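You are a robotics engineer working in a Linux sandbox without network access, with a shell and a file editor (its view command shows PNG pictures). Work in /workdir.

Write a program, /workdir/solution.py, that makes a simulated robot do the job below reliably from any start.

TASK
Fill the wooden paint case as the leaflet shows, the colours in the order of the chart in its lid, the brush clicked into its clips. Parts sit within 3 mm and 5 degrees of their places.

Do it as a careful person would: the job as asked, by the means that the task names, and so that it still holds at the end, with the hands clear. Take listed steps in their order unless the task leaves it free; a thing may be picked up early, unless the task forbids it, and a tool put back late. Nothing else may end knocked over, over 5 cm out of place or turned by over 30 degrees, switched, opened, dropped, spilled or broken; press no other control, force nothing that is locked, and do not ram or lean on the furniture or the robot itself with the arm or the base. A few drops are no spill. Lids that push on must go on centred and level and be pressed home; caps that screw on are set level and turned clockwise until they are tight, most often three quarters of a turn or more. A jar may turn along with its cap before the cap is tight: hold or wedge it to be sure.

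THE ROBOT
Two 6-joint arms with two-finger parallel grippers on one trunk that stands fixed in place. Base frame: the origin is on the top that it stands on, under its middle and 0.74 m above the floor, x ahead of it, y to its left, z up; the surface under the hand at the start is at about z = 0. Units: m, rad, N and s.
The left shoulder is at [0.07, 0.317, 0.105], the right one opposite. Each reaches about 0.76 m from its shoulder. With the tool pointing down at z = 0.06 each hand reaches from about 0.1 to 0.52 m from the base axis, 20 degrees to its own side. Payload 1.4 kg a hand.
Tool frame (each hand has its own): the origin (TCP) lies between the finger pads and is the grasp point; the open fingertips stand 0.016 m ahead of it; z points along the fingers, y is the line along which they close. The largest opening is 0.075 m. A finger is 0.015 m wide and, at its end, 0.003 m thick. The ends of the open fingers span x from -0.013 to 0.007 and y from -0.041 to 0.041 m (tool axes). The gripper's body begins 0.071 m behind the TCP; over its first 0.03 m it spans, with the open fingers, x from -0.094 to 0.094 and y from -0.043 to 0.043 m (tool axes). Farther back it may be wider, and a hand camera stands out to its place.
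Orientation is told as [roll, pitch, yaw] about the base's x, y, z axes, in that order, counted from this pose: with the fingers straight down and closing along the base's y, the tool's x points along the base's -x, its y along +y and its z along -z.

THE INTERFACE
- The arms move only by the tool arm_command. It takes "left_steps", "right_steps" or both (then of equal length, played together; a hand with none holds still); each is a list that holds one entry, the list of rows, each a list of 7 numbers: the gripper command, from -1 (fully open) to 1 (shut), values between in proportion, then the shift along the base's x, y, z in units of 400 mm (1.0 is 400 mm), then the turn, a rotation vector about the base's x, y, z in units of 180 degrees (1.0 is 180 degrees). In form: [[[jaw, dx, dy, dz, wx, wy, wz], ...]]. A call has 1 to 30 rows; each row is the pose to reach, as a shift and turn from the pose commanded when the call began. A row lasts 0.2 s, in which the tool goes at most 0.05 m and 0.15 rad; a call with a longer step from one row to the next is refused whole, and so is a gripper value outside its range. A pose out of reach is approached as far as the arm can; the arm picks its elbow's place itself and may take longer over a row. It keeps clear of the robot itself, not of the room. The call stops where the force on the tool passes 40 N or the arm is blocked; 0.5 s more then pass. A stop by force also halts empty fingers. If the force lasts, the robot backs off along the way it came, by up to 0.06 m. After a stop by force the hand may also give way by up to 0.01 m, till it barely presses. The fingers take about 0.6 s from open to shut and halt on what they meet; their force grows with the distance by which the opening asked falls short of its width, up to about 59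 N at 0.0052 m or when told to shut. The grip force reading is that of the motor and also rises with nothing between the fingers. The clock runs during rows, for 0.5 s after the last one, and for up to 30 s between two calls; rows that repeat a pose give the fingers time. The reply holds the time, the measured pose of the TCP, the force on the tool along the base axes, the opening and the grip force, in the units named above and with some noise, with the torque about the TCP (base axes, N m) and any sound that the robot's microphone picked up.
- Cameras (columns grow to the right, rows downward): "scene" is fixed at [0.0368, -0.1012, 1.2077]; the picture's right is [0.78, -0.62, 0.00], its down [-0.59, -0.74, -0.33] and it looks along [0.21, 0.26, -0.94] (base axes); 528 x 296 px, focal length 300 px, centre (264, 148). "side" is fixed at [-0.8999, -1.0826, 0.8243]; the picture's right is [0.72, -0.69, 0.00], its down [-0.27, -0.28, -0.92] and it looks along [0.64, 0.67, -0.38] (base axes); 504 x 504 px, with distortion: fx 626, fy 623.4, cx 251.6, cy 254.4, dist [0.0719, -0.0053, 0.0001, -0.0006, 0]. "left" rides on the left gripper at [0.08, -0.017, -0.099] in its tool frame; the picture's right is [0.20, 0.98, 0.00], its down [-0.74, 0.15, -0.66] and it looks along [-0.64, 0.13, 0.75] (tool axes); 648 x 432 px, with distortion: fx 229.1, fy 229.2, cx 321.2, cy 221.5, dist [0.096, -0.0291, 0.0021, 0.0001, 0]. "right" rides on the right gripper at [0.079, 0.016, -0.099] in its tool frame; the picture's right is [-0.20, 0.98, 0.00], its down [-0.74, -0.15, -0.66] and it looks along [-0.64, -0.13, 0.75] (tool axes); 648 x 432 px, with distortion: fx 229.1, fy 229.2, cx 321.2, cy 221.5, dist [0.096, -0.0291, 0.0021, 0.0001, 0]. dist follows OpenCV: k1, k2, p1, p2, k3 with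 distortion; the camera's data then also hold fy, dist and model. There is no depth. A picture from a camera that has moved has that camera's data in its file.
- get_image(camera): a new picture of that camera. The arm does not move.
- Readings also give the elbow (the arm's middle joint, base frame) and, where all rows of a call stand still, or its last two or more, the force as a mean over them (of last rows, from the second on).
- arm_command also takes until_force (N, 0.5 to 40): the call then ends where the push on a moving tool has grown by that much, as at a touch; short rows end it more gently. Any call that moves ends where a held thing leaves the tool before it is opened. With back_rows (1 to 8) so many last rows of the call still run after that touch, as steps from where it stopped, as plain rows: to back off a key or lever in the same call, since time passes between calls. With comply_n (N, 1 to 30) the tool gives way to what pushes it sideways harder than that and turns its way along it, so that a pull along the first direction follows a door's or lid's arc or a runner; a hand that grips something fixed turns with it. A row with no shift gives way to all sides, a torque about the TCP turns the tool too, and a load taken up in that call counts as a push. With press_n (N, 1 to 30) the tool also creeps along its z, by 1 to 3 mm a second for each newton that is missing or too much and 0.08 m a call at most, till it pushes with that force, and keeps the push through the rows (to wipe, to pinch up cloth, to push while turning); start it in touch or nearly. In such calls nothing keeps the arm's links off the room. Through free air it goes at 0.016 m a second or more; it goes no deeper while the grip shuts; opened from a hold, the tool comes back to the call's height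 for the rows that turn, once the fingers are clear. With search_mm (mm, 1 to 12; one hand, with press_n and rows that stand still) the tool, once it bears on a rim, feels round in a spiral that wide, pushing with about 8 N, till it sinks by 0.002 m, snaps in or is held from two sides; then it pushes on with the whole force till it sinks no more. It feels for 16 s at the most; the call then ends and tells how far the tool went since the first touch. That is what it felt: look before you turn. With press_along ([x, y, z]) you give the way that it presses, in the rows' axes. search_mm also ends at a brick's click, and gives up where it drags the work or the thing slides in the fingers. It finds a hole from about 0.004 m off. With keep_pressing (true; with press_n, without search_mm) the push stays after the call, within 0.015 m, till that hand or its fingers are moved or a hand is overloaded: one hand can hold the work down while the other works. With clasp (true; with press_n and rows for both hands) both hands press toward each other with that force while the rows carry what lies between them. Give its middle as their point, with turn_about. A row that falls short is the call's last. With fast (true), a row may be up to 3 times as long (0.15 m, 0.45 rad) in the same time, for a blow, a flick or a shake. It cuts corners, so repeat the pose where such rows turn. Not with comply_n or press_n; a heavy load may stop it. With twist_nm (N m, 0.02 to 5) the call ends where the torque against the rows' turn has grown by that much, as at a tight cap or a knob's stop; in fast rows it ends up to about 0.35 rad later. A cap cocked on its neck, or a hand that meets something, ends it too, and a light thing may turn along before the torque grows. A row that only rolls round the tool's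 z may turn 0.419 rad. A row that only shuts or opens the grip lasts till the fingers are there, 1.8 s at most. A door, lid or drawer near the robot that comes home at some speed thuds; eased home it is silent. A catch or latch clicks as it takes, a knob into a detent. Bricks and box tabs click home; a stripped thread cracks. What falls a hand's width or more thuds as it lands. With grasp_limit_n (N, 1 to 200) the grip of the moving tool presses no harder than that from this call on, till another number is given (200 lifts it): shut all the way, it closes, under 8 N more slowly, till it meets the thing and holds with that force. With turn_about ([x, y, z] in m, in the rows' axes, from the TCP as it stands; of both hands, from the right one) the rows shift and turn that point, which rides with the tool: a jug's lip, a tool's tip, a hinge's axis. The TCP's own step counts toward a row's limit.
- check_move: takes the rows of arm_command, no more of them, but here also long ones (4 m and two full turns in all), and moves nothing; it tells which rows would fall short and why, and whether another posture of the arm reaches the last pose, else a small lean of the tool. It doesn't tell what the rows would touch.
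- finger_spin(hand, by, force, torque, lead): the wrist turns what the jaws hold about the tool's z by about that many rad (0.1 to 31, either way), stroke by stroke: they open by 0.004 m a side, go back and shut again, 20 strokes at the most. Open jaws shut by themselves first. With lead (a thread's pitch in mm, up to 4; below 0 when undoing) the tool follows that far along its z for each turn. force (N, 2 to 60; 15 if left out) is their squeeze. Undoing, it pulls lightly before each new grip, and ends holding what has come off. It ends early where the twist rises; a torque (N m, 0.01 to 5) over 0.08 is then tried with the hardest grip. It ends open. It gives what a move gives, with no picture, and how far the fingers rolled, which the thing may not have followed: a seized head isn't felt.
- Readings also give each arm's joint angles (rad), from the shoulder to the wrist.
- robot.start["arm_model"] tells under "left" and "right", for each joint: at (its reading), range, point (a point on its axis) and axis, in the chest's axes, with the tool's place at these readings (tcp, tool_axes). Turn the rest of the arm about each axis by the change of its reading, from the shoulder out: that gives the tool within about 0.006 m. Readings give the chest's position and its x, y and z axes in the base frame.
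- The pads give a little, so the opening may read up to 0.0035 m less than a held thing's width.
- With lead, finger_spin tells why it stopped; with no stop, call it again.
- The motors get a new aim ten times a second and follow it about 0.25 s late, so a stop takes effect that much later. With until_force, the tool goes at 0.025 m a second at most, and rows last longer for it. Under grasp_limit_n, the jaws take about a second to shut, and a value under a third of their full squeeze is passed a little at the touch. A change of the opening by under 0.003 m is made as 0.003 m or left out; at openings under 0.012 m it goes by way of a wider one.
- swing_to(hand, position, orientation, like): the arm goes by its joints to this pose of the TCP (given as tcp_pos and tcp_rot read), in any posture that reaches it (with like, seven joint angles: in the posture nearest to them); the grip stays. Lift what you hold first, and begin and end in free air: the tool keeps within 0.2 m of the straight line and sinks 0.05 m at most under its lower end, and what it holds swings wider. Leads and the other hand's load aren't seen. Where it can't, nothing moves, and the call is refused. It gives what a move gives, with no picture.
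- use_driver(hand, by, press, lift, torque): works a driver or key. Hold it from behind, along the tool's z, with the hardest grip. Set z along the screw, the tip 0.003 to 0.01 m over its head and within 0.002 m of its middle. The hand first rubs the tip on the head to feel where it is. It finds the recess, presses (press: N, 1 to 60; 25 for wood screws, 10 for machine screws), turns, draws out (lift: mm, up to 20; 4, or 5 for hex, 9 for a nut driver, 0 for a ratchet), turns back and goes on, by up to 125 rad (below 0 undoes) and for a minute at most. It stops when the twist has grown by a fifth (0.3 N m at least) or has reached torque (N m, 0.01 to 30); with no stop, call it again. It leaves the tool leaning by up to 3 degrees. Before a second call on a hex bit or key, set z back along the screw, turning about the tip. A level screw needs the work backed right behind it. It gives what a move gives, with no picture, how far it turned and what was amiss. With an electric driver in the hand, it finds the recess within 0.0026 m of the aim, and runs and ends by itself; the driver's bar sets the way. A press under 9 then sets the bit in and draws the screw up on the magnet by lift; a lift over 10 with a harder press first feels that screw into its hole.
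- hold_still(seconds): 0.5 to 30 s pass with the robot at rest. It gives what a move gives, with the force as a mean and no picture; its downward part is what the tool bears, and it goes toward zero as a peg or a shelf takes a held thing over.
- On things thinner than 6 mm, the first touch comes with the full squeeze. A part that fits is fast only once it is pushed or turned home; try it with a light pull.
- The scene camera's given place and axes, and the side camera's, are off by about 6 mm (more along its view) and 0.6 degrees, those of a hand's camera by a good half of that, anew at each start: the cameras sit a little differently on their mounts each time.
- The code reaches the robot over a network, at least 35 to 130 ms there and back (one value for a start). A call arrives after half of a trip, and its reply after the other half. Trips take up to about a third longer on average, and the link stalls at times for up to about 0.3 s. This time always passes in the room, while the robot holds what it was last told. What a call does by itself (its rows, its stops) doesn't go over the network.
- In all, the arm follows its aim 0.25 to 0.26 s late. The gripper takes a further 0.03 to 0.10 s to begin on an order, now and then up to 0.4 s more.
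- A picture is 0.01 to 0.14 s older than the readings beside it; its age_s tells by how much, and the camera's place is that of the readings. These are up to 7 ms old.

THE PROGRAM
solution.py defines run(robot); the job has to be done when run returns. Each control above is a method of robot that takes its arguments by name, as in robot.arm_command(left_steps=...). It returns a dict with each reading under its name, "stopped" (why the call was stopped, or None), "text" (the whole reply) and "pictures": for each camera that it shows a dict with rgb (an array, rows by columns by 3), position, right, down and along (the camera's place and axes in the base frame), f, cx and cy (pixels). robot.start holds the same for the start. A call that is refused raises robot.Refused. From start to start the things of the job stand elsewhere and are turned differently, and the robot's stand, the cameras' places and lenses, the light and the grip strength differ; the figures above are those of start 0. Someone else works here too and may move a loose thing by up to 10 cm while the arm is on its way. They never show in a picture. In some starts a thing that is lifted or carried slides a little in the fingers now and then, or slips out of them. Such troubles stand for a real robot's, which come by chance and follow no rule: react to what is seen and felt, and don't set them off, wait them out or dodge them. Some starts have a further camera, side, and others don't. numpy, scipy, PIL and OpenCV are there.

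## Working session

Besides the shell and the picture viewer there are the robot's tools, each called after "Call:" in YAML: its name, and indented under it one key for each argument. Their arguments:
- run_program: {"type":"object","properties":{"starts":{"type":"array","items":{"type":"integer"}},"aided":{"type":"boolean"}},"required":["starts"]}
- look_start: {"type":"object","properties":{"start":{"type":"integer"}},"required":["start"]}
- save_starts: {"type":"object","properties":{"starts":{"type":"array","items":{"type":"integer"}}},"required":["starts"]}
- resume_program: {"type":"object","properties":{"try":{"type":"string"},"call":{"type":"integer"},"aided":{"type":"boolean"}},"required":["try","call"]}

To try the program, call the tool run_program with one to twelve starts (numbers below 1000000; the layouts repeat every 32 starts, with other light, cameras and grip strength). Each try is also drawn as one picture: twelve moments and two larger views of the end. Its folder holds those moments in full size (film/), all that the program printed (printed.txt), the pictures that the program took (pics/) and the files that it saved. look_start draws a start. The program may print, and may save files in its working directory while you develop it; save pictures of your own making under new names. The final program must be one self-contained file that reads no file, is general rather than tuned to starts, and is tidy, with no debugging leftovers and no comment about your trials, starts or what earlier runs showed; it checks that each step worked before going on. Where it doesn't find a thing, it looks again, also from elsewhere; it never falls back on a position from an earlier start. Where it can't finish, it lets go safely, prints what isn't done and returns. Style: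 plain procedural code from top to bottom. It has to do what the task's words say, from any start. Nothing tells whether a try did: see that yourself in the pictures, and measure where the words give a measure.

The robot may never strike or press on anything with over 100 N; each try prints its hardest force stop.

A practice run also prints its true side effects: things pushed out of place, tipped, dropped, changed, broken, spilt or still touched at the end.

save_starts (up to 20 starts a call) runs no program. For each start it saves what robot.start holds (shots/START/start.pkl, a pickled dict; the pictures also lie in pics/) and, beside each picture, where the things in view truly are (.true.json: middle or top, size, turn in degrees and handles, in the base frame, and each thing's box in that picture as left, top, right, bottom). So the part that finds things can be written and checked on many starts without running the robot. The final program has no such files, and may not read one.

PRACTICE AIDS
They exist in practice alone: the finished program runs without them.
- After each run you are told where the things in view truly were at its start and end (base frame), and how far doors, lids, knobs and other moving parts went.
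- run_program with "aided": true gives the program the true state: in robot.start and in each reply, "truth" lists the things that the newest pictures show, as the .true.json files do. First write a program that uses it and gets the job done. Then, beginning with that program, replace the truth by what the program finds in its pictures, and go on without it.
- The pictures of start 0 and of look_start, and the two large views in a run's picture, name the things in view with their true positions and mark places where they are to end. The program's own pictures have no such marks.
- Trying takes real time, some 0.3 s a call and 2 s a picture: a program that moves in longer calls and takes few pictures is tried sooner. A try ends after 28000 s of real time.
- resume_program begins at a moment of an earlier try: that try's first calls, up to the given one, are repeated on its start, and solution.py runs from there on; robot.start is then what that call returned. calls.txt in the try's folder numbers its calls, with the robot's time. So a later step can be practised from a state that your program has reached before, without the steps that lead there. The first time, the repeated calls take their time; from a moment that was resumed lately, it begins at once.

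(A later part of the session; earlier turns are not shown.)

```bash
cd /workdir; cat src/f_fit.py; cat y6.out | head -50
```

```text
# ---------------------------------------------------------------- edges of the things (mm)
# A row holds a point, the edge's direction, the outward direction, and the contrast:
# 1 if the inner side is the brighter, -1 if the darker, 0 if that varies.

def line(a, b, outward, contrast, step=3):
    a, b = np.array(a, float), np.array(b, float)
    length = norm(b - a)
    points = a + np.linspace(1.5, length - 1.5, max(3, int(length / step)))[:, None] * (b - a) / length
    return np.c_[points * MM, np.tile(np.r_[(b - a) / length, outward, contrast], (len(points), 1))]


def rectangle(x, y, half_x, half_y, z, contrast, step=3):
    return np.vstack([edge for s in (-1, 1) for edge in (
        line([x - half_x, y + s * half_y, z], [x + half_x, y + s * half_y, z], [0, s, 0], contrast, step),
        line([x + s * half_x, y - half_y, z], [x + s * half_x, y + half_y, z], [s, 0, 0], contrast, step))])


def circle(x, y, radius, z, contrast, count=32):
    a = np.arange(count) * 2 * np.pi / count
    c, s, zero = np.cos(a), np.sin(a), 0 * a
    return np.c_[np.c_[x + radius * c, y + radius * s, z + zero] * MM, -s, c, zero, c, s, zero, contrast + zero]


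def moved_edges(T, edges):
    return np.c_[apply(T, edges[:, :3]), edges[:, 3:6] @ T[:3, :3].T, edges[:, 6:9] @ T[:3, :3].T, edges[:, 9]]


WELLS = [(30 * k - 90, y) for y in (38, -38) for k in range(7)]
SWATCHES = [(30 * k - 122, z) for z in (114.7, 51.2) for k in range(7)]
BRUSH_OUTLINE = [(-85, 1.55), (-35, 3.85), (41, 3.7), (64, 3.3), (70, 3.95), (77, 2.5), (85, .2)]
CHART_PLANE = LID @ shift(0, 20.6 * MM, 0) @ spin(0, 90.35 * DEG)
EDGES = {
    'case': np.vstack([rectangle(0, 0, 148, 76, 26, 0, 7), rectangle(0, 0, 142.3, 70.1, 26, -1, 7),
                       line([78, -70, 19.5], [78, 70, 19.5], [-1, 0, 0], 0, 6), rectangle(110, -50, 20.6, 7.6, 19.5, -1, 5),
                       circle(110, 46, 20.6, 19.5, -1, 20), circle(110, -2, 20.6, 19.5, -1, 20)]
                      + [moved_edges(CHART_PLANE, rectangle(x, z, 12.4, 19.7, 0, -1, 9)) for x, z in SWATCHES[:13]]),
    'insert': np.vstack([rectangle(0, 0, 109.4, 69.4, 10, 1, 6)]
                        + [rectangle(x, y, 12.45, 18.4, 10, -1, 6) for x, y in WELLS]),
    'dipper': np.vstack([circle(0, 0, 20, 34, 1), circle(0, 0, 19, 34, -1)]),
    'eraser': np.vstack([rectangle(0, 0, 19.75, 6.65, 25.6, 0, 2)]),
    'brush': np.vstack([line([x, s * r, 0], [next_x, s * next_r, 0], [0, s, 0], 0)
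                        for (x, r), (next_x, next_r) in zip(BRUSH_OUTLINE, BRUSH_OUTLINE[1:]) for s in (-1, 1)]
                       + [line([40.6, -3, 3.5], [40.6, 3, 3.5], [1, 0, 0], -1, 1), line([63, -3, 3.1], [63, 3, 3.1], [1, 0, 0], 1, 1),
                          line([-85.2, -2, 0], [-85.2, 2, 0], [-1, 0, 0], 0, 1)]),
}



def solid(corners):
    """Edges of a convex body; each row also holds the normals of the two faces that meet there."""
    hull = ConvexHull(corners)
    normals, edges = hull.equations[:, :3], []
    for i, j in [(i, j) for i, others in enumerate(hull.neighbors) for j in others if i < j and normals[i] @ normals[j] < .999]:
        edge = line(*hull.points[np.intersect1d(hull.simplices[i], hull.simplices[j])], normals[i] + normals[j], 0)
        edges.append(np.c_[edge, np.tile(np.r_[normals[i], normals[j]], (len(edge), 1))])
    return np.vstack(edges)


def showing(edges, eye):
    """Which edges of a convex body an eye sees: its outline, and the sharp ones within."""
    first, second = (((eye[..., None, :] - edges[:, :3]) * edges[:, k:k + 3]).sum(-1) > 0 for k in (10, 13))
    return (first ^ second) | first & second & ((edges[:, 10:13] * edges[:, 13:]).sum(1) < .5)


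SOLIDS = {'pan': solid(np.vstack([grid([-12, 12], [-18, 18], [2, 14.9]), grid([-10, 10], [-18, 18], [0])])),
          'eraser': solid(grid([-19.8, 19.8], [-6.8, 6.8], [.2, 25.8])),
          'dipper': solid(np.vstack([circle(0, 0, 20.1, z, 0, 20)[:, :3] / MM for z in (0, 34)]))}

# The share of a thing's edge points that a picture has to bear out.
SUPPORT = {'case': .55, 'insert': .55, 'pan': .65, 'dipper': .42, 'eraser': .7, 'brush': .6}


def pan_edges(eye, white):
    """A pan is a slab of paint on a white body; seen from low down, the paint hides the rim behind it."""
    body = SOLIDS['pan'][showing(SOLIDS['pan'], eye), :10]
    edges = [body[body[:, 2] < 14 * MM]]
    for k, (x, y) in enumerate([(12, 18), (18, 12)] * 2):
        side = spin(2, k * np.pi / 2)
        _, out, up = eye @ side[:3, :3] / MM - [0, y, 15]
        rim, z = up > (.3 * out if out > 0 else -out), 15 if out > 0 else 15.9
        if not white or not rim and out < 0:
            edges.append(moved_edges(side, line([2 - x, y - 2, z], [x - 2, y - 2, z], [0, 1, 0], -1 * (rim or out > 0))))
        if rim:
            edges.append(moved_edges(side, line([-x, y, 14.8], [x, y, 14.8], [0, 1, 0], out < 0 and not white)))
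    return np.vstack(edges)


def edges_of(kind, seen, fallen=False, white=False):
    """A thing's edges when it has this pose in the camera's frame; outlines change with the side it is seen from."""
    eye = inv(seen)[:3, 3]
    if fallen:
        return SOLIDS[kind][showing(SOLIDS[kind], eye), :10]
    if kind == 'brush':
        return moved_edges(spin(0, np.arctan2(-eye[1], eye[2])), EDGES[kind])
    if kind != 'pan':
        return EDGES[kind]
    edges = pan_edges(eye, white)
    return edges[np.abs(edges[:, 3:6] @ eye) < .93 * norm(eye)]


def finger_edges(width):
    edges = []
    for s in (-1, 1):
        def at(x, y, z):
            return [x, s * (width / 2 / MM + y), z]
        knee = at(7.41, 7.07, -12.25)
        edges += [line(at(7.15, 2.41, 15.1), knee, [0, s, 0], -1, 2), line(knee, at(7.83, 17.36, -37.97), [0, s, 0], -1, 2),
                  line(at(-9.5, 0, 10.57), at(-27.5, 0, -13.84), [0, -s, 0], -1, 2),
                  line(at(7.23, -1.1, 14.22), at(7.23, 2.7, 14.22), [0, 0, 1], -1)]
    return np.vstack(edges)


# ---------------------------------------------------------------- fitting a thing's edges to a picture

def pixels(view, P):
    """Pixels of points that are given in the camera's frame."""
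    z = np.maximum(P[..., 2], 1e-4)
    x, y = P[..., 0] / z, P[..., 1] / z
    r = np.minimum(x * x + y * y, 3.)
    k1, k2, p1, p2, _ = view.lens
    gain = 1 + r * (k1 + k2 * r)
    return np.stack([x * gain + 2 * p1 * x * y + p2 * (r + 2 * x * x),
                     y * gain + 2 * p2 * x * y + p1 * (r + 2 * y * y)], -1) * view.focal + view.centre


def project(view, points):
    return pixels(view, apply(inv(view.pose), points))


def on_level(view, uv, z):
    """Where the rays of these pixels meet the height z, and how steeply."""
    rays = cv2.undistortPoints(((np.reshape(uv, (-1, 1, 2)) - view.centre) / view.focal), np.eye(3), view.lens)[:, 0]
    rays = np.c_[rays, np.ones(len(rays))] @ view.pose[:3, :3].T
    return view.pose[:3, 3] + rays * (z - view.pose[2, 3]) / np.minimum(rays[:, 2:], -1e-3), -rays[:, 2] / norm(rays)


def sample(image, uv, border=cv2.BORDER_REPLICATE):
    rows = np.clip(uv, -99, 9999).reshape(-1, uv.shape[-2], 2).astype(np.float32)
    values = cv2.remap(image, rows, None, cv2.INTER_LINEAR, borderMode=border)
    return np.float32(values).reshape(uv.shape[:-1] + image.shape[2:])


def nearest_pixels(view, uv):
    """Rows and columns, kept within the picture."""
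    return tuple(np.moveaxis(np.clip(uv[..., ::-1] + .5, 0, np.array(view.mask.shape) - 1).astype(int), -1, 0))


def open_area(view):
    """Mask of the picture without the hand itself."""
    mask = np.pad(np.ones(np.array(view.rgb.shape[:2]) - 8, np.uint8), 4)
    if view.arm:
        points = finger_points(view.width)[:, :3].reshape(2, -1, 8, 3)
        parts = [finger[k:k + 2].reshape(-1, 3) for finger in points for k in range(len(finger) - 1)]
        for part in parts + [grid([-.096, .003], np.linspace(-.05, .05, 5), [-.057, -.085])]:
            hull = cv2.convexHull(np.int32(np.round(pixels(view, apply(inv(true_mount(view.arm)), part)))))
            cv2.fillConvexPoly(mask, hull, 0)
        mask = cv2.erode(mask, np.ones((5, 5), np.uint8))
    return mask


def in_sight(view, points, blocks=(), gripped=False):
    """Which points the picture shows. The mask is too generous for what lies right between the fingers."""
    if gripped:
        tool, half = view.pose @ inv(true_mount(view.arm)), view.width / 2 / MM
        blocks = blocks + [block((-30, 9), y, (-60, 17), pose=tool) for y in ((half - .5, half + 9), (-half - 9, .5 - half))]
    shrunk = [(pose, half - .0012 - .15 * np.array([r, r, 0]), r) for pose, half, r in blocks]
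    seen = gripped | (sample(view.mask, project(view, points), cv2.BORDER_CONSTANT) > 0)
    return seen & (apply(inv(view.pose), points)[:, 2] > .03) & ~hidden(view.pose[None, :3, 3], points, shrunk)[0]


def edge_profiles(view, T, edges, reach):
    """Edge strength across each edge point, and how the point moves across with the pose T (in the camera's frame)."""
    E = moved_edges(T, edges)
    uv = pixels(view, E[:, :3])
    along = pixels(view, E[:, :3] + E[:, 3:6] * 1e-4) - uv
    along /= norm(along)[:, None] + 1e-12
    across = along[:, ::-1] * [1, -1]
    across *= np.where(((pixels(view, E[:, :3] + E[:, 6:9] * 1e-4) - uv) * across).sum(1) < 0, -1, 1)[:, None]
    slope = ((pixels(view, apply(T @ motion(np.eye(6) * 1e-5), edges[:, :3])) - uv) * across).sum(2).T / 1e-5
    offsets = np.arange(-reach - 1, reach + 1.1, .5)
    strip = sum(sample(view.rgb, (uv + k * along)[:, None] + offsets[:, None] * across[:, None]) for k in (-1, 0, 1)) / 3
    step = strip[:, :-4] - strip[:, 4:]
    strength = np.where(edges[:, 9:] == 0, norm(step) / 1.7, step.mean(2) * edges[:, 9:])
    return offsets[2:-2], strength, slope


def fit_edges(view, T, edges, spread):
    """Fit a pose in the camera's frame that is known to within spread (a 6 x 6 root of its covariance).

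    Returns the pose, the share of the edge points that were found, and the picture's evidence:
    rows and residuals that weigh a small change of the pose.
    """
    guess = T
    slope = edge_profiles(view, T, edges, 1)[2]
    reach = int(np.clip(2.5 * np.percentile(norm(slope @ spread), 90), 3, 40))
    offsets, strength, slope = edge_profiles(view, T, edges, reach)
    best, scale = np.zeros(6), 1.
    for _ in range(1 + int(np.log2(reach / 2))):
        width = 1 + 2 * int(reach * scale / 6)
        smooth = cv2.dilate(np.sqrt(np.clip(strength, 3, 40)).astype(np.float32), np.ones((1, width), np.uint8))
        tries = np.vstack([best, best + scale * RANDOM.normal(size=(1200, 6))])
        index = np.clip(np.round((tries @ (slope @ spread).T + reach) * 2).astype(int), 0, len(offsets) - 1)
        best = tries[(smooth[np.arange(len(edges)), index].mean(1) - .03 * (tries ** 2).sum(1)).argmax()]
        scale /= 2
    T = T @ motion(spread @ best)
    to_prior = np.linalg.inv(spread)
    for reach in (3, 2.5, 2, 1.5, 1.5):
        offsets, strength, slope = edge_profiles(view, T, edges, reach + .5)
        peaks = (strength[:, 1:-1] >= strength[:, :-2]) & (strength[:, 1:-1] > strength[:, 2:])
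        k = (peaks * np.minimum(strength[:, 1:-1], 40) * np.exp(-(offsets[1:-1] / reach) ** 2)).argmax(1)
        a, b, c = (strength[np.arange(len(k)), k + j] for j in range(3))
        miss = offsets[k + 1] + .25 * np.clip((a - c) / np.minimum(a - 2 * b + c, -1e-6), -1, 1)
        found = peaks[np.arange(len(k)), k] & (b > 4)
        weight = found * np.minimum(b / 15, 1) / (1 + (miss / (.45 * reach)) ** 2) ** 2
        weight *= min(1, 6 / np.sqrt(len(edges))) / .4 ** 2
        rows = np.c_[slope, edges[:, 9]]
        info = rows.T @ (rows * weight[:, None]) + np.diag([0] * 6 + [1 / .3 ** 2])
        pull = rows.T @ (weight * miss)
        info, pull = info[:6, :6] - np.outer(info[6, :6], info[6, :6]) / info[6, 6], pull[:6] - info[6, :6] * pull[6] / info[6, 6]
        change = np.linalg.solve(info + to_prior.T @ to_prior, pull - to_prior.T @ to_prior @ twist(inv(guess) @ T))
        T = T @ motion(change)
    root = np.linalg.cholesky(info + np.eye(6)).T
    return Bag(pose=T, support=(found & (np.abs(miss) < 1.2)).mean(), root=root,
               clarity=np.mean(found * np.minimum(b / 20, 1) / (1 + (miss / .6) ** 4)), residual=np.linalg.solve(root.T, pull - info @ change))


def adjoint(T):
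    """Carries a small motion of the frame T over to the frame that T is given in."""
    A = np.zeros(T.shape[:-2] + (6, 6))
    A[..., :3, :3] = A[..., 3:, 3:] = T[..., :3, :3]
    A[..., :3, 3:] = np.cross(T[..., :3, 3, None], T[..., :3, :3], axis=-2)
    return A


def spread_of(sideways, upward, tilt, turn):
    return np.diag([sideways * MM, sideways * MM, upward * MM, tilt * DEG, tilt * DEG, turn * DEG])


# ---------------------------------------------------------------- calibration

def calibrate(rounds=3):
    """Adjust the arms' calibration, the cameras' poses and the things' poses to all sightings together."""
    views, sightings = world.views, world.sightings
    bodies = list({id(s.body): s.body for s in sightings if s.body}.values())
    place = {id(x): 60 + 6 * k for k, x in enumerate(views + bodies)}
    for _ in range(rounds):
        spread = np.concatenate([CALIBRATION_SPREAD] * 2 + [VIEW_SPREAD] * len(views) + [BODY_SPREAD] * len(bodies))
        state = np.concatenate([a.cal for a in world.arms] + [v.slip for v in views] + [b.error for b in bodies])
        info, pull = np.diag(spread ** -2.), -state / spread ** 2
        slopes = pose_views()
        for s in sightings:
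            view, arm = s.view, s.view.arm
            first = 30 * world.arms.index(arm)
            columns = np.arange(first, first + 30)
            if s.body:
                seen = inv(view.pose) @ s.body.pose
                slope = np.hstack([-adjoint(inv(seen)) @ slopes[id(view)], np.eye(6)])
                columns = np.r_[columns, place[id(view)] + np.arange(6), place[id(s.body)] + np.arange(6)]
            else:
                seen = inv(true_mount(arm))
                slope = np.c_[np.zeros((6, 24)), -adjoint(inv(seen))]
            s.miss = s.residual - s.root @ twist(inv(s.pose) @ seen)
            slope = s.root @ slope / (1 + s.miss @ s.miss / world.leniency) ** .75
            info[np.ix_(columns, columns)] += slope.T @ slope
            pull[columns] += slope.T @ s.miss / (1 + s.miss @ s.miss / world.leniency) ** .75
        change = np.linalg.solve(info * spread * spread[:, None], pull * spread) * spread
        for k, arm in enumerate(world.arms):
            arm.cal = arm.cal + change[30 * k:30 * k + 30]
        for view in views:
            view.slip = view.slip + change[place[id(view)]:][:6]
        for body in bodies:
            step = change[place[id(body)]:][:6]
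            body.pose, body.error = body.pose @ motion(step), body.error + step * (BODY_SPREAD < .01)
        world.leniency = max(12, world.leniency / 3)
    pose_views()


VIEW_SPREAD = np.array([.0004] * 3 + [.0015] * 3)
BODY_SPREAD = np.array([1, 1, .0001, .001, .001, 10])


def pose_views():
    """Bring the views' poses up to date; returns how each changes with its arm's calibration and its own slip."""
    slopes = {}
    for arm in world.arms:
        views = [v for v in world.views if v.arm is arm]
        if views:
            q, torque, way, slip = (np.array([getattr(v, key) for v in views]) for key in ('q', 'torque', 'way', 'slip'))
            poses = np.array([links(arm.base @ motion(cal[18:24]), q + joint_errors(cal, torque, way))[-1]
                              @ motion(slip) @ arm.mount @ motion(cal[24:])
                              for cal in arm.cal + np.vstack([np.zeros(30), np.eye(30) * 1e-6])])
            change = twist(inv(poses[0]) @ poses[1:]) / 1e-6
            for k, view in enumerate(views):
                view.pose = poses[0, k]
                slopes[id(view)] = np.c_[change[:, k].T, adjoint(inv(true_mount(arm)))]
    return slopes


def paint_patches(view):
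    """Plain patches of the size of a pan's paint: their rough poses and colours."""
    smooth = cv2.GaussianBlur(np.sqrt(np.float32(view.rgb) + 10) * 2, (0, 0), .8)
    ripple = np.sqrt((cv2.Sobel(smooth, cv2.CV_32F, 1, 0) ** 2 + cv2.Sobel(smooth, cv2.CV_32F, 0, 1) ** 2).sum(2))
    patches = []
    for limit in (3, 5, 8, 13):
        count, labels, stats, _ = cv2.connectedComponentsWithStats(np.uint8(ripple < limit), connectivity=4)
        for k in np.flatnonzero((stats[:, 4] > 20) & (stats[:, 4] < 9000)):
            x, y, w, h, _ = stats[k]
            inside = labels[y:y + h, x:x + w] == k
            grown = cv2.dilate(np.pad(np.uint8(inside), 2), np.ones((3, 3), np.uint8))
            outline = max(cv2.findContours(grown, cv2.RETR_EXTERNAL, cv2.CHAIN_APPROX_NONE)[0], key=len)[:, 0] + [x - 2, y - 2]
            points, steep = on_level(view, outline, .016)
            points = np.float32(points[:, :2] / MM)
            centre, (a, b), angle = cv2.minAreaRect(points)
            short, long = sorted((a, b))
            pose = flat(centre[0] * MM, centre[1] * MM, (angle + 90 * (a > b)) * DEG)
            if (steep.min() > .4 and 12 < short < 28 and max(23, 1.2 * short) < long < 42
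                    and cv2.contourArea(points) > .78 * a * b and view.mask[y:y + h, x:x + w][inside].all()
                    and all(norm((pose - p.pose)[:2, 3]) > .012 for p in patches)):
                patches.append(Bag(pose=pose, colour=np.median(view.rgb[y:y + h, x:x + w][inside], 0)))
    return patches
```

```bash
cd /workdir; cat src/g_find.py
```

```text
# ---------------------------------------------------------------- finding things by their colours

def probes(points, *labels):
    """Points of a thing (mm) with the colours that they may show."""
    return np.array(points, float) * MM, np.isin(np.arange(7), labels)


def outline(half_x, half_y, z, count=4):
    along = np.linspace(-1, 1, count)
    return np.vstack([grid(along * half_x, [-half_y, half_y], [z]), grid([-half_x, half_x], along[1:-1] * half_y, [z])])


def on_lid(x, y, z):
    return apply(LID, grid(x, y, z) * MM) / MM


def on_sheet(y, z):
    return apply(SHEET, grid([0], y, z) * MM) / MM


ROUND = circle(0, 0, 1, 0, 0, 12)[:, :3] / MM
PROBES = {
    'case': [probes(np.vstack([outline(143, 72, 24, 5), outline(100, 30, 10, 3)]), WOOD, PINK),
             probes(on_lid([-140, -50, 50, 140], [12], [146]), WOOD, PINK),
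             probes(np.vstack([grid([-120, -40, 40, 120], [-88], [12]), grid([-160, 160], [-50, 0, 50], [12])]), TABLE)],
    'leaflet': [probes(on_sheet(np.linspace(-202, 202, 6), [10, 30]), PALE), probes(on_sheet([-202, 202], [80, 160, 240]), PALE),
                probes(on_sheet([-135, -100, -65, 80, 120], [70]), WOOD, PINK, OTHER),
                probes(grid([-7, -25], np.linspace(-200, 200, 5), [0]), TABLE),
                probes(grid([5, 20], [218, 235], [6]), TABLE), probes(grid([5, 20], [-218, -235], [6]), TABLE)],
    'insert': [probes(np.vstack([outline(106, 66, 10, 5), outline(70, 12, 10, 3)]), PALE),
               probes(np.vstack([outline(116, 76, 6, 5), outline(130, 90, 6)]), TABLE, WOOD)],
    'eraser': [probes(np.vstack([outline(16, 3, 25), outline(16, 3, 12, 2)]), PINK),
               probes(np.vstack([outline(24, 12, 27), outline(26, 14, 10, 2)]), TABLE, PALE, WOOD, OTHER)],
    'dipper': [probes(np.vstack([ROUND * 17.5, ROUND[::3] * 8]) + [0, 0, 34], PALE, OTHER),
               probes(ROUND * 23 + [0, 0, 34], TABLE, WOOD)],
    'brush': [probes(grid([-50, -30, -10, 10, 30], [0], [0]), GREEN), probes(grid(np.linspace(-78, 37, 12), [0], [0]), GREEN, OTHER),
              probes(grid([45, 55, 65, 75], [0], [0]), WOOD, PINK),
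              probes(np.vstack([grid([-75, -55, 55, 75], [-7, 7], [0]), grid([-91, 91], [0], [0])]), TABLE, PALE)],
}


def agreement(kind, views, poses):
    """For each pose, how well the views bear out the groups of probes (0.5 where unseen)."""
    points = apply(poses, np.vstack([p for p, _ in PROBES[kind]]))
    allowed = np.vstack([np.tile(a, (len(p), 1)) for p, a in PROBES[kind]])
    votes, count = np.zeros((2,) + points.shape[:2])
    centres = poses[:, None, :3, 3] + [0, 0, .015]
    spots, least = (points, .02) if kind == 'leaflet' else (centres, .05)
    for view in views:
        ray = view.pose[:3, 3] - centres
        weight = np.minimum(1, (.3 / norm(ray)) ** 2) * np.clip(ray[..., 2] / norm(ray) / .3 - 1, 0, 1)
        use = np.flatnonzero(weight > least)
        P = apply(inv(view.pose), points[use])
        covered = hidden(view.pose[None, :3, 3], spots[use].reshape(-1, 3), tall_blocks(kind)).reshape(spots[use].shape[:2])
        labels = view.labels[nearest_pixels(view, pixels(view, P))] * (P[..., 2] > .03) * ~covered
        votes[use] += weight[use] * allowed[np.arange(len(allowed)), labels]
        count[use] += weight[use] * (labels > 0)
    share = (votes + .02) / (count + .04)
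    ends = np.cumsum([len(p) for p, _ in PROBES[kind]])
    groups = np.array([group.mean(1) for group in np.split(share, ends[:-1], 1)])
    return np.exp(np.log(groups).mean(0)) if kind == 'leaflet' else groups.mean(0)  # the wall fits all but one of its groups


def vacant(poses, name):
    """Whether these poses lie on the table and off all other things; the brush, once lost, may lie on its rest or the case."""
    balls = np.c_[poses[:, :2, 3], np.full(len(poses), .008), np.full(len(poses), .005)][:, None]
    beneath = ['rest', 'case'] * (name == 'brush' and world.things[name].last is not None)
    others = standing([name] + beneath + [thing.name for thing in contents() if name == 'case' or beneath])[len(BLOCKS['stand']):]
    clear = (distances(balls, others) > 0) & (distances(balls, BLOCKS['stand']) > -.012)
    on_table = (poses[:, :2, 3] @ WALL_NORMALS < world.table_reach + .15 * (name == 'leaflet')).all(1)
    return clear & on_table & (poses[:, 0, 3] > -.1)


def search(thing, views, height, loose=False):
    """The pose in which the views show this thing best, and its agreement. A loose one may leave its height and slant."""
    points, allowed = PROBES[thing.kind][0]
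    points = points + [0, 0, height]
    seeds = []
    for view in views:
        spots = np.argwhere(allowed[view.labels[::2, ::2]])[:, ::-1] * 2.
        if len(spots):
            ground, steep = on_level(view, spots[RANDOM.integers(len(spots), size=min(2000, 3 * len(spots)))], points[:, 2].mean())
            seeds += list(ground[steep > .4])
    seeds = np.reshape(seeds, (-1, 3))
    yaws = RANDOM.uniform(-np.pi, np.pi, len(seeds)) / (3 if thing.kind == 'leaflet' else 1)
    anchor = points[RANDOM.integers(len(points), size=len(seeds))]
    poses = flat(seeds[:, 0], seeds[:, 1], yaws) @ shift(-anchor[:, 0], -anchor[:, 1], height)
    poses = RANDOM.permutation(poses[vacant(poses, thing.name)])[:4000] if len(poses) else poses
    if not len(poses):
        return None, 0
    scores = agreement(thing.kind, views, poses)
    size = np.ptp(points[:, :2], axis=0).max()
    for step, keep in enumerate((40, 30, 20, 10, 6, 4, 3, 2, 1)):
        poses = poses[np.argsort(-scores)[:keep]]
        jolt = RANDOM.normal(size=(len(poses), (20 + 6 * step) * (1 + 3 * loose), 6)) * .65 ** step
        jolt[:, 0] = 0
        tries = poses[:, None] @ motion(jolt * [.12 * size, .12 * size, .01 * loose, 0, .1 * loose, .3])
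        scores = agreement(thing.kind, views, tries.reshape(-1, 4, 4)) * vacant(tries.reshape(-1, 4, 4), thing.name)
        scores = scores.reshape(tries.shape[:2])
        poses, scores = tries[np.arange(len(poses)), scores.argmax(1)], scores.max(1)
    return poses[0], scores[0]


# The colours of the chart, in its order, as they look where the table looks like TABLE_COLOUR.
CHART = {'yellow': (229, 205, 31), 'orange': (224, 113, 43), 'red': (184, 58, 54), 'pink': (223, 106, 153),
         'purple': (96, 61, 137), 'blue': (53, 78, 159), 'teal': (48, 139, 138), 'green': (68, 129, 64),
         'gold': (178, 134, 52), 'beige': (213, 182, 139), 'brown': (102, 65, 52), 'grey': (119, 119, 121),
         'black': (52, 50, 47), 'white': (236, 231, 223)}
TABLE_COLOUR = np.array([128, 142, 156.])


def labels_at(view, points):
    return view.labels[nearest_pixels(view, project(view, points))]


def colour_misfit(view, rgb, pose):
    """How far a colour is from each of the chart's, in the light that the table has round this pose.

    The cameras differ a little in gain and cast, and much in their black level.
    """
    warm, green, _ = view.table - tints(TABLE_COLOUR)
    cast = np.exp([warm / 2 - green, 0, -warm / 2 - green])
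    ring = apply(level(pose), outline(24, 30, 0, 6) * MM)
    table = sample(view.rgb, project(view, ring))[labels_at(view, ring) == TABLE] / cast
    light = np.percentile(table.mean(1), 75) if len(table) > 4 else .85 * np.exp(view.table[2])
    chart = np.array(list(CHART.values())) / 140
    modes = np.stack([.04 * chart, .1 * (1 - chart), .012 * chart * [1, 0, -1]], 2)
    miss = rgb / cast / light - chart
    return np.sqrt((miss * np.linalg.solve(modes @ modes.swapaxes(1, 2) + np.eye(3) * .012 ** 2, miss[..., None])[..., 0]).sum(1))


def loose_pans(view):
    """Pans that stand on the table in this view, each with its pose and its colour."""
    pans = []
    for patch in paint_patches(view):
        around = labels_at(view, apply(patch.pose, outline(22, 28, 12, 5) * MM))
        if (around == TABLE).sum() >= max(5, .45 * (around != UNSEEN).sum()):
            seen = inv(view.pose) @ patch.pose
            misfit = colour_misfit(view, patch.colour, patch.pose)
            fit = fit_edges(view, seen, edges_of('pan', seen, white=misfit[-1] == misfit.min()), spread_of(2, 4, 2, 6))
            if fit.support > SUPPORT['pan']:
                pans.append(Bag(view=view, seen=fit.pose, support=fit.support, misfit=misfit))
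    return pans



# ---------------------------------------------------------------- finding a part that has been dropped

FACES = np.array([np.eye(4), spin(1, np.pi)] + [spin(axis, angle) for axis in (0, 1) for angle in (np.pi / 2, -np.pi / 2)])


def trace_edges(view):
    """Note the picture's edge pixels and, for eight directions, how far each pixel is from an edge that runs that way.

    The edges of the case and of what sits in it are left out.
    """
    view.telling = view.mask.copy()
    for thing in [world.things['case']] + contents():
        edges = moved_edges(thing.pose, edges_of(thing.kind, inv(view.pose) @ thing.pose))
        edges = edges[in_sight(view, edges[:, :3], standing())]
        ends = project(view, edges[:, None, :3] + edges[:, None, 3:6] * [[-.003], [.003]])
        cv2.polylines(view.telling, np.int32(np.round(ends)), False, 0, 2)
    smooth = cv2.GaussianBlur(np.sqrt(np.float32(view.rgb) + 10) * 2, (0, 0), .7)
    dx, dy = (cv2.Sobel(smooth, cv2.CV_32F, k, 1 - k) for k in (1, 0))
    channel = (dx ** 2 + dy ** 2).argmax(2)[..., None]
    dx, dy = (np.take_along_axis(d, channel, 2)[..., 0] for d in (dx, dy))
    thin = cv2.Canny(np.int16(16 * dx), np.int16(16 * dy), 40, 80, L2gradient=True) > 0
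    view.busy = cv2.blur(np.float32(cv2.dilate(np.uint8(thin), np.ones((3, 3), np.uint8))), (3, 3))
    thin &= view.telling > 0
    view.edge_pixels, angle = np.argwhere(thin)[:, ::-1] * 1., np.arctan2(dy, dx)
    view.to_edge = np.float16([cv2.distanceTransform(np.uint8(~thin | (np.abs(np.sin(angle - way)) < .92)), cv2.DIST_L2, 3)
                               for way in np.arange(8) * np.pi / 8]).clip(0, 99)


def edge_agreement(thing, views, poses, tolerance, count=60):
    """For each pose of a small part, the share of its edges that the views show to within the tolerance."""
    edges = SOLIDS[thing.kind][np.linspace(0, len(SOLIDS[thing.kind]) - 1, count).astype(int)]
    middles = (poses @ BLOCKS[thing.kind][0][0])[:, :3, 3]
    blocks = standing([thing.name])
    found, total = np.full(len(poses), .03 * count), np.full(len(poses), .1 * count)
    for view in views:
        eye, seen = view.pose[:3, 3], inv(view.pose) @ poses
        P = apply(seen, edges[:, :3])
        uv = pixels(view, P)
        step = pixels(view, apply(seen, edges[:, :3] + 1e-4 * edges[:, 3:6])) - uv
        way = np.round(np.arctan2(step[..., 1], step[..., 0]) * 8 / np.pi).astype(int) % 8
        v, u = nearest_pixels(view, uv)
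        weight = np.minimum(1, (.25 / norm(eye - middles)) ** 2) * ~hidden(eye[None], middles + [0, 0, .005], blocks)[0]
        weight = weight[:, None] * showing(edges, apply(inv(poses), [eye])[:, 0]) * view.telling[v, u] * (P[..., 2] > .03)
        found += (weight / (1 + (view.to_edge[way, v, u] * P[..., 2] / view.focal[0] / tolerance) ** 2)).sum(1)
        total += weight.sum(1)
    return found / total


def clutter(thing, views, poses):
    """For each pose of a small part's middle, the share of its faces on which the views show edges or wrong colours."""
    _, half, rounding = BLOCKS[thing.kind][0]
    normals = np.repeat(np.vstack([np.eye(3), -np.eye(3)]), 4, 0)
    points = normals + (1 - np.abs(normals)) * np.tile([[1, 1, 1], [1, -1, -1], [-1, 1, -1], [-1, -1, 1]], (6, 1)) * .42
    points = points * half * ([.92, .92, 1] if rounding else 1)
    wrong = np.isin(np.arange(7), {'pan': [TABLE, WOOD, PINK, GREEN], 'eraser': [TABLE, PALE, GREEN], 'dipper': []}[thing.kind])
    found, total = np.full(len(poses), .5), np.ones(len(poses))
    for view in views:
        ray = apply(inv(poses), view.pose[None, :3, 3]) - points
        v, u = nearest_pixels(view, project(view, apply(poses, points)))
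        weight = np.maximum((ray * normals).sum(2) / norm(ray) - .3, 0) * view.mask[v, u] * np.minimum(1, (.2 / norm(ray)) ** 2)
        odd = np.maximum(view.busy[v, u], wrong[view.labels[v, u]] & ((normals[:, 2] == 0) | (thing.kind != 'pan')))
        found, total = found + (weight * odd).sum(1), total + weight.sum(1)
    return found / total


def top_shown(thing, views, pose):
    """Positive if the views show a part's top where it should be and not on its bottom, negative if the other way round.

    A pan's top is its paint. A dipper's top is open, and looks mottled where its bottom looks even.
    """
    votes, height = [], 2 * BLOCKS[thing.kind][0][1][2]
    for view, (z, side) in [(view, face) for view in views for face in ((height, 1), (0, -1))]:
        points = apply(pose, np.vstack([ROUND, ROUND[::2] / 2]) * (.002 if thing.kind == 'pan' else .014) + [0, 0, z])
        ray = view.pose[:3, 3] - points.mean(0)
        if side * ray @ pose[:3, 2] > .25 * norm(ray) and in_sight(view, points, standing([thing.name])).all():
            colours = sample(view.rgb, project(view, points))
            if thing.kind == 'pan':
                misfit = colour_misfit(view, colours.mean(0), pose) / 20
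                like_top = misfit[-1] - misfit[list(CHART).index(thing.name)]
            else:
                like_top = 5 * (np.log(colours.mean(1) + 10).std() - .095)
            votes.append(side * np.clip(like_top, -.3, .3))
    return np.sum(votes) / (len(votes) + .5)


def pink_shown(thing, views, pose):
    """Positive if most of the views show the eraser's colour at its middle."""
    middle = apply(pose, [[0, 0, .013]])
    votes = [labels_at(view, middle)[0] == PINK for view in views if in_sight(view, middle, standing([thing.name]))[0]]
    return 2 * np.sum(votes) / (len(votes) + .5) - 1


def likely_spots(thing, points, count):
    """Some of these points at random, most of them near where the part fell."""
    chance = np.exp(-norm((points - thing.last[:3, 3])[:, :2]) / .05)
    return points[RANDOM.choice(len(points), count, p=chance / chance.sum())] + RANDOM.normal(size=(count, 3)) * .007


def lying_on_table(thing, views):
    """For each of a part's faces, the pose on it that the views bear out best, with its agreement."""
    blocks = [(pose, half + .004, rounding) for pose, half, rounding in standing([thing.name])]
    seeds = []
    for view in views:
        points, steep = on_level(view, view.edge_pixels, .012)
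        seeds += list(points[(steep > .4) & ~hidden(view.pose[None, :3, 3], points, blocks)[0]])
    seeds = np.reshape(seeds, (-1, 3))
    seeds = seeds[vacant(shift(*seeds.T), thing.name)] if len(seeds) else seeds
    found = []
    for rest in grounded(thing.kind, FACES) if len(seeds) else []:
        poses = flat(*likely_spots(thing, seeds, 1500).T[:2], RANDOM.uniform(-np.pi, np.pi, 1500))
        scores = edge_agreement(thing, views, poses @ rest, .004, 36)
        for step, keep in enumerate((24, 12, 8, 5, 3, 2, 1, 1)):
            poses = poses[np.argsort(-scores)[:keep]]
            jolt = RANDOM.normal(size=(3, len(poses), 24 + 4 * step)) * .68 ** step
            jolt[:, :, 0] = 0
            tries = (poses[:, None] @ flat(.004 * jolt[0], .004 * jolt[1], .25 * jolt[2])).reshape(-1, 4, 4)
            scores = edge_agreement(thing, views, tries @ rest, .0012 + .002 * .6 ** step, 50 + 10 * step)
            scores = (scores * vacant(tries, thing.name)).reshape(len(poses), -1)
            poses, scores = tries.reshape(len(poses), -1, 4, 4)[np.arange(len(poses)), scores.argmax(1)], scores.max(1)
        found.append((poses[0] @ rest, scores[0]))
    return found


def lying_in_case(thing, views):
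    """In the case a part may lie at any slant: the pose that the views bear out best, both ways up, with its agreement."""
    case, (middle, half, _) = world.things['case'], BLOCKS[thing.kind][0]
    seeds = np.vstack([on_level(view, view.edge_pixels, .03)[0] for view in views])
    seeds = seeds[(np.abs(apply(inv(case.pose), seeds)[:, :2]) < [.155, .085]).all(1)]
    if not len(seeds) or norm(seeds - thing.last[:3, 3] * [1, 1, 0]).min() > .15:
        return []
    poses = motion(np.c_[likely_spots(thing, seeds, 32000), Rotation.random(32000, RANDOM).as_rotvec()])
    points = apply(poses, grid(*np.outer(half, [-.9, 0, .9])))
    ground = np.zeros(points.shape[:2])
    for pose, size, _ in [b for other in [case] + contents() for b in placed(other.kind, other.pose) if b[0][2, 2] > .99]:
        ground = np.maximum(ground, (pose[2, 3] + size[2]) * (np.abs(apply(inv(pose), points)[..., :2]) < size[:2]).all(-1))
    poses = shift(0, 0, (ground - points[..., 2]).max(1) - .003) @ poses
    scores = np.concatenate([edge_agreement(thing, views, part @ inv(middle), .003, 30) - .25 * clutter(thing, views, part)
                             for part in np.split(poses, 16)])
    for step, keep in enumerate((500, 250, 120, 60, 30, 16, 8, 5, 3, 2)):
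        poses = poses[np.argsort(-scores)[:keep]]
        jolt = RANDOM.normal(size=(keep, 16 + 6 * step, 6)) * .74 ** step * np.repeat([.0028, .17], 3)
        jolt[:, 0] = 0
        tries = poses[:, None] @ motion(jolt)
        scores = edge_agreement(thing, views, tries.reshape(-1, 4, 4) @ inv(middle), .001 + .002 * .65 ** step, 40 + 10 * step)
        scores -= .5 * clutter(thing, views, tries.reshape(-1, 4, 4))
        poses, scores = tries[np.arange(keep), scores.reshape(keep, -1).argmax(1)], scores.reshape(keep, -1).max(1)
    return [(poses[scores.argmax()] @ flip @ inv(middle), scores.max()) for flip in FACES[:2]]


def search_fallen(thing, views, lying):
    """Of the poses that lying() offers, the one in which the views show a part best; and its agreement."""
    best, insert = (None, 0), world.things['insert']
    for view in [view for view in views if not hasattr(view, 'to_edge')]:
        fit = insert.done and measure(view, insert, insert.pose, spread_of(2, 1.5, .5, 2))
        if fit and fit.share > .4 and fit.support > SUPPORT['insert']:
            view.pose = insert.pose @ inv(fit.pose)
        trace_edges(view)
    for pose, score in lying(thing, views):
        shown = (pink_shown if thing.kind == 'eraser' else top_shown)(thing, views, pose)
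        score += .3 * (shown if thing.kind == 'pan' else min(shown, 0)) - .5 * max(0, norm((pose - thing.last)[:2, 3]) - .15)
        if score > best[1]:
            best = pose, score
    return best
```

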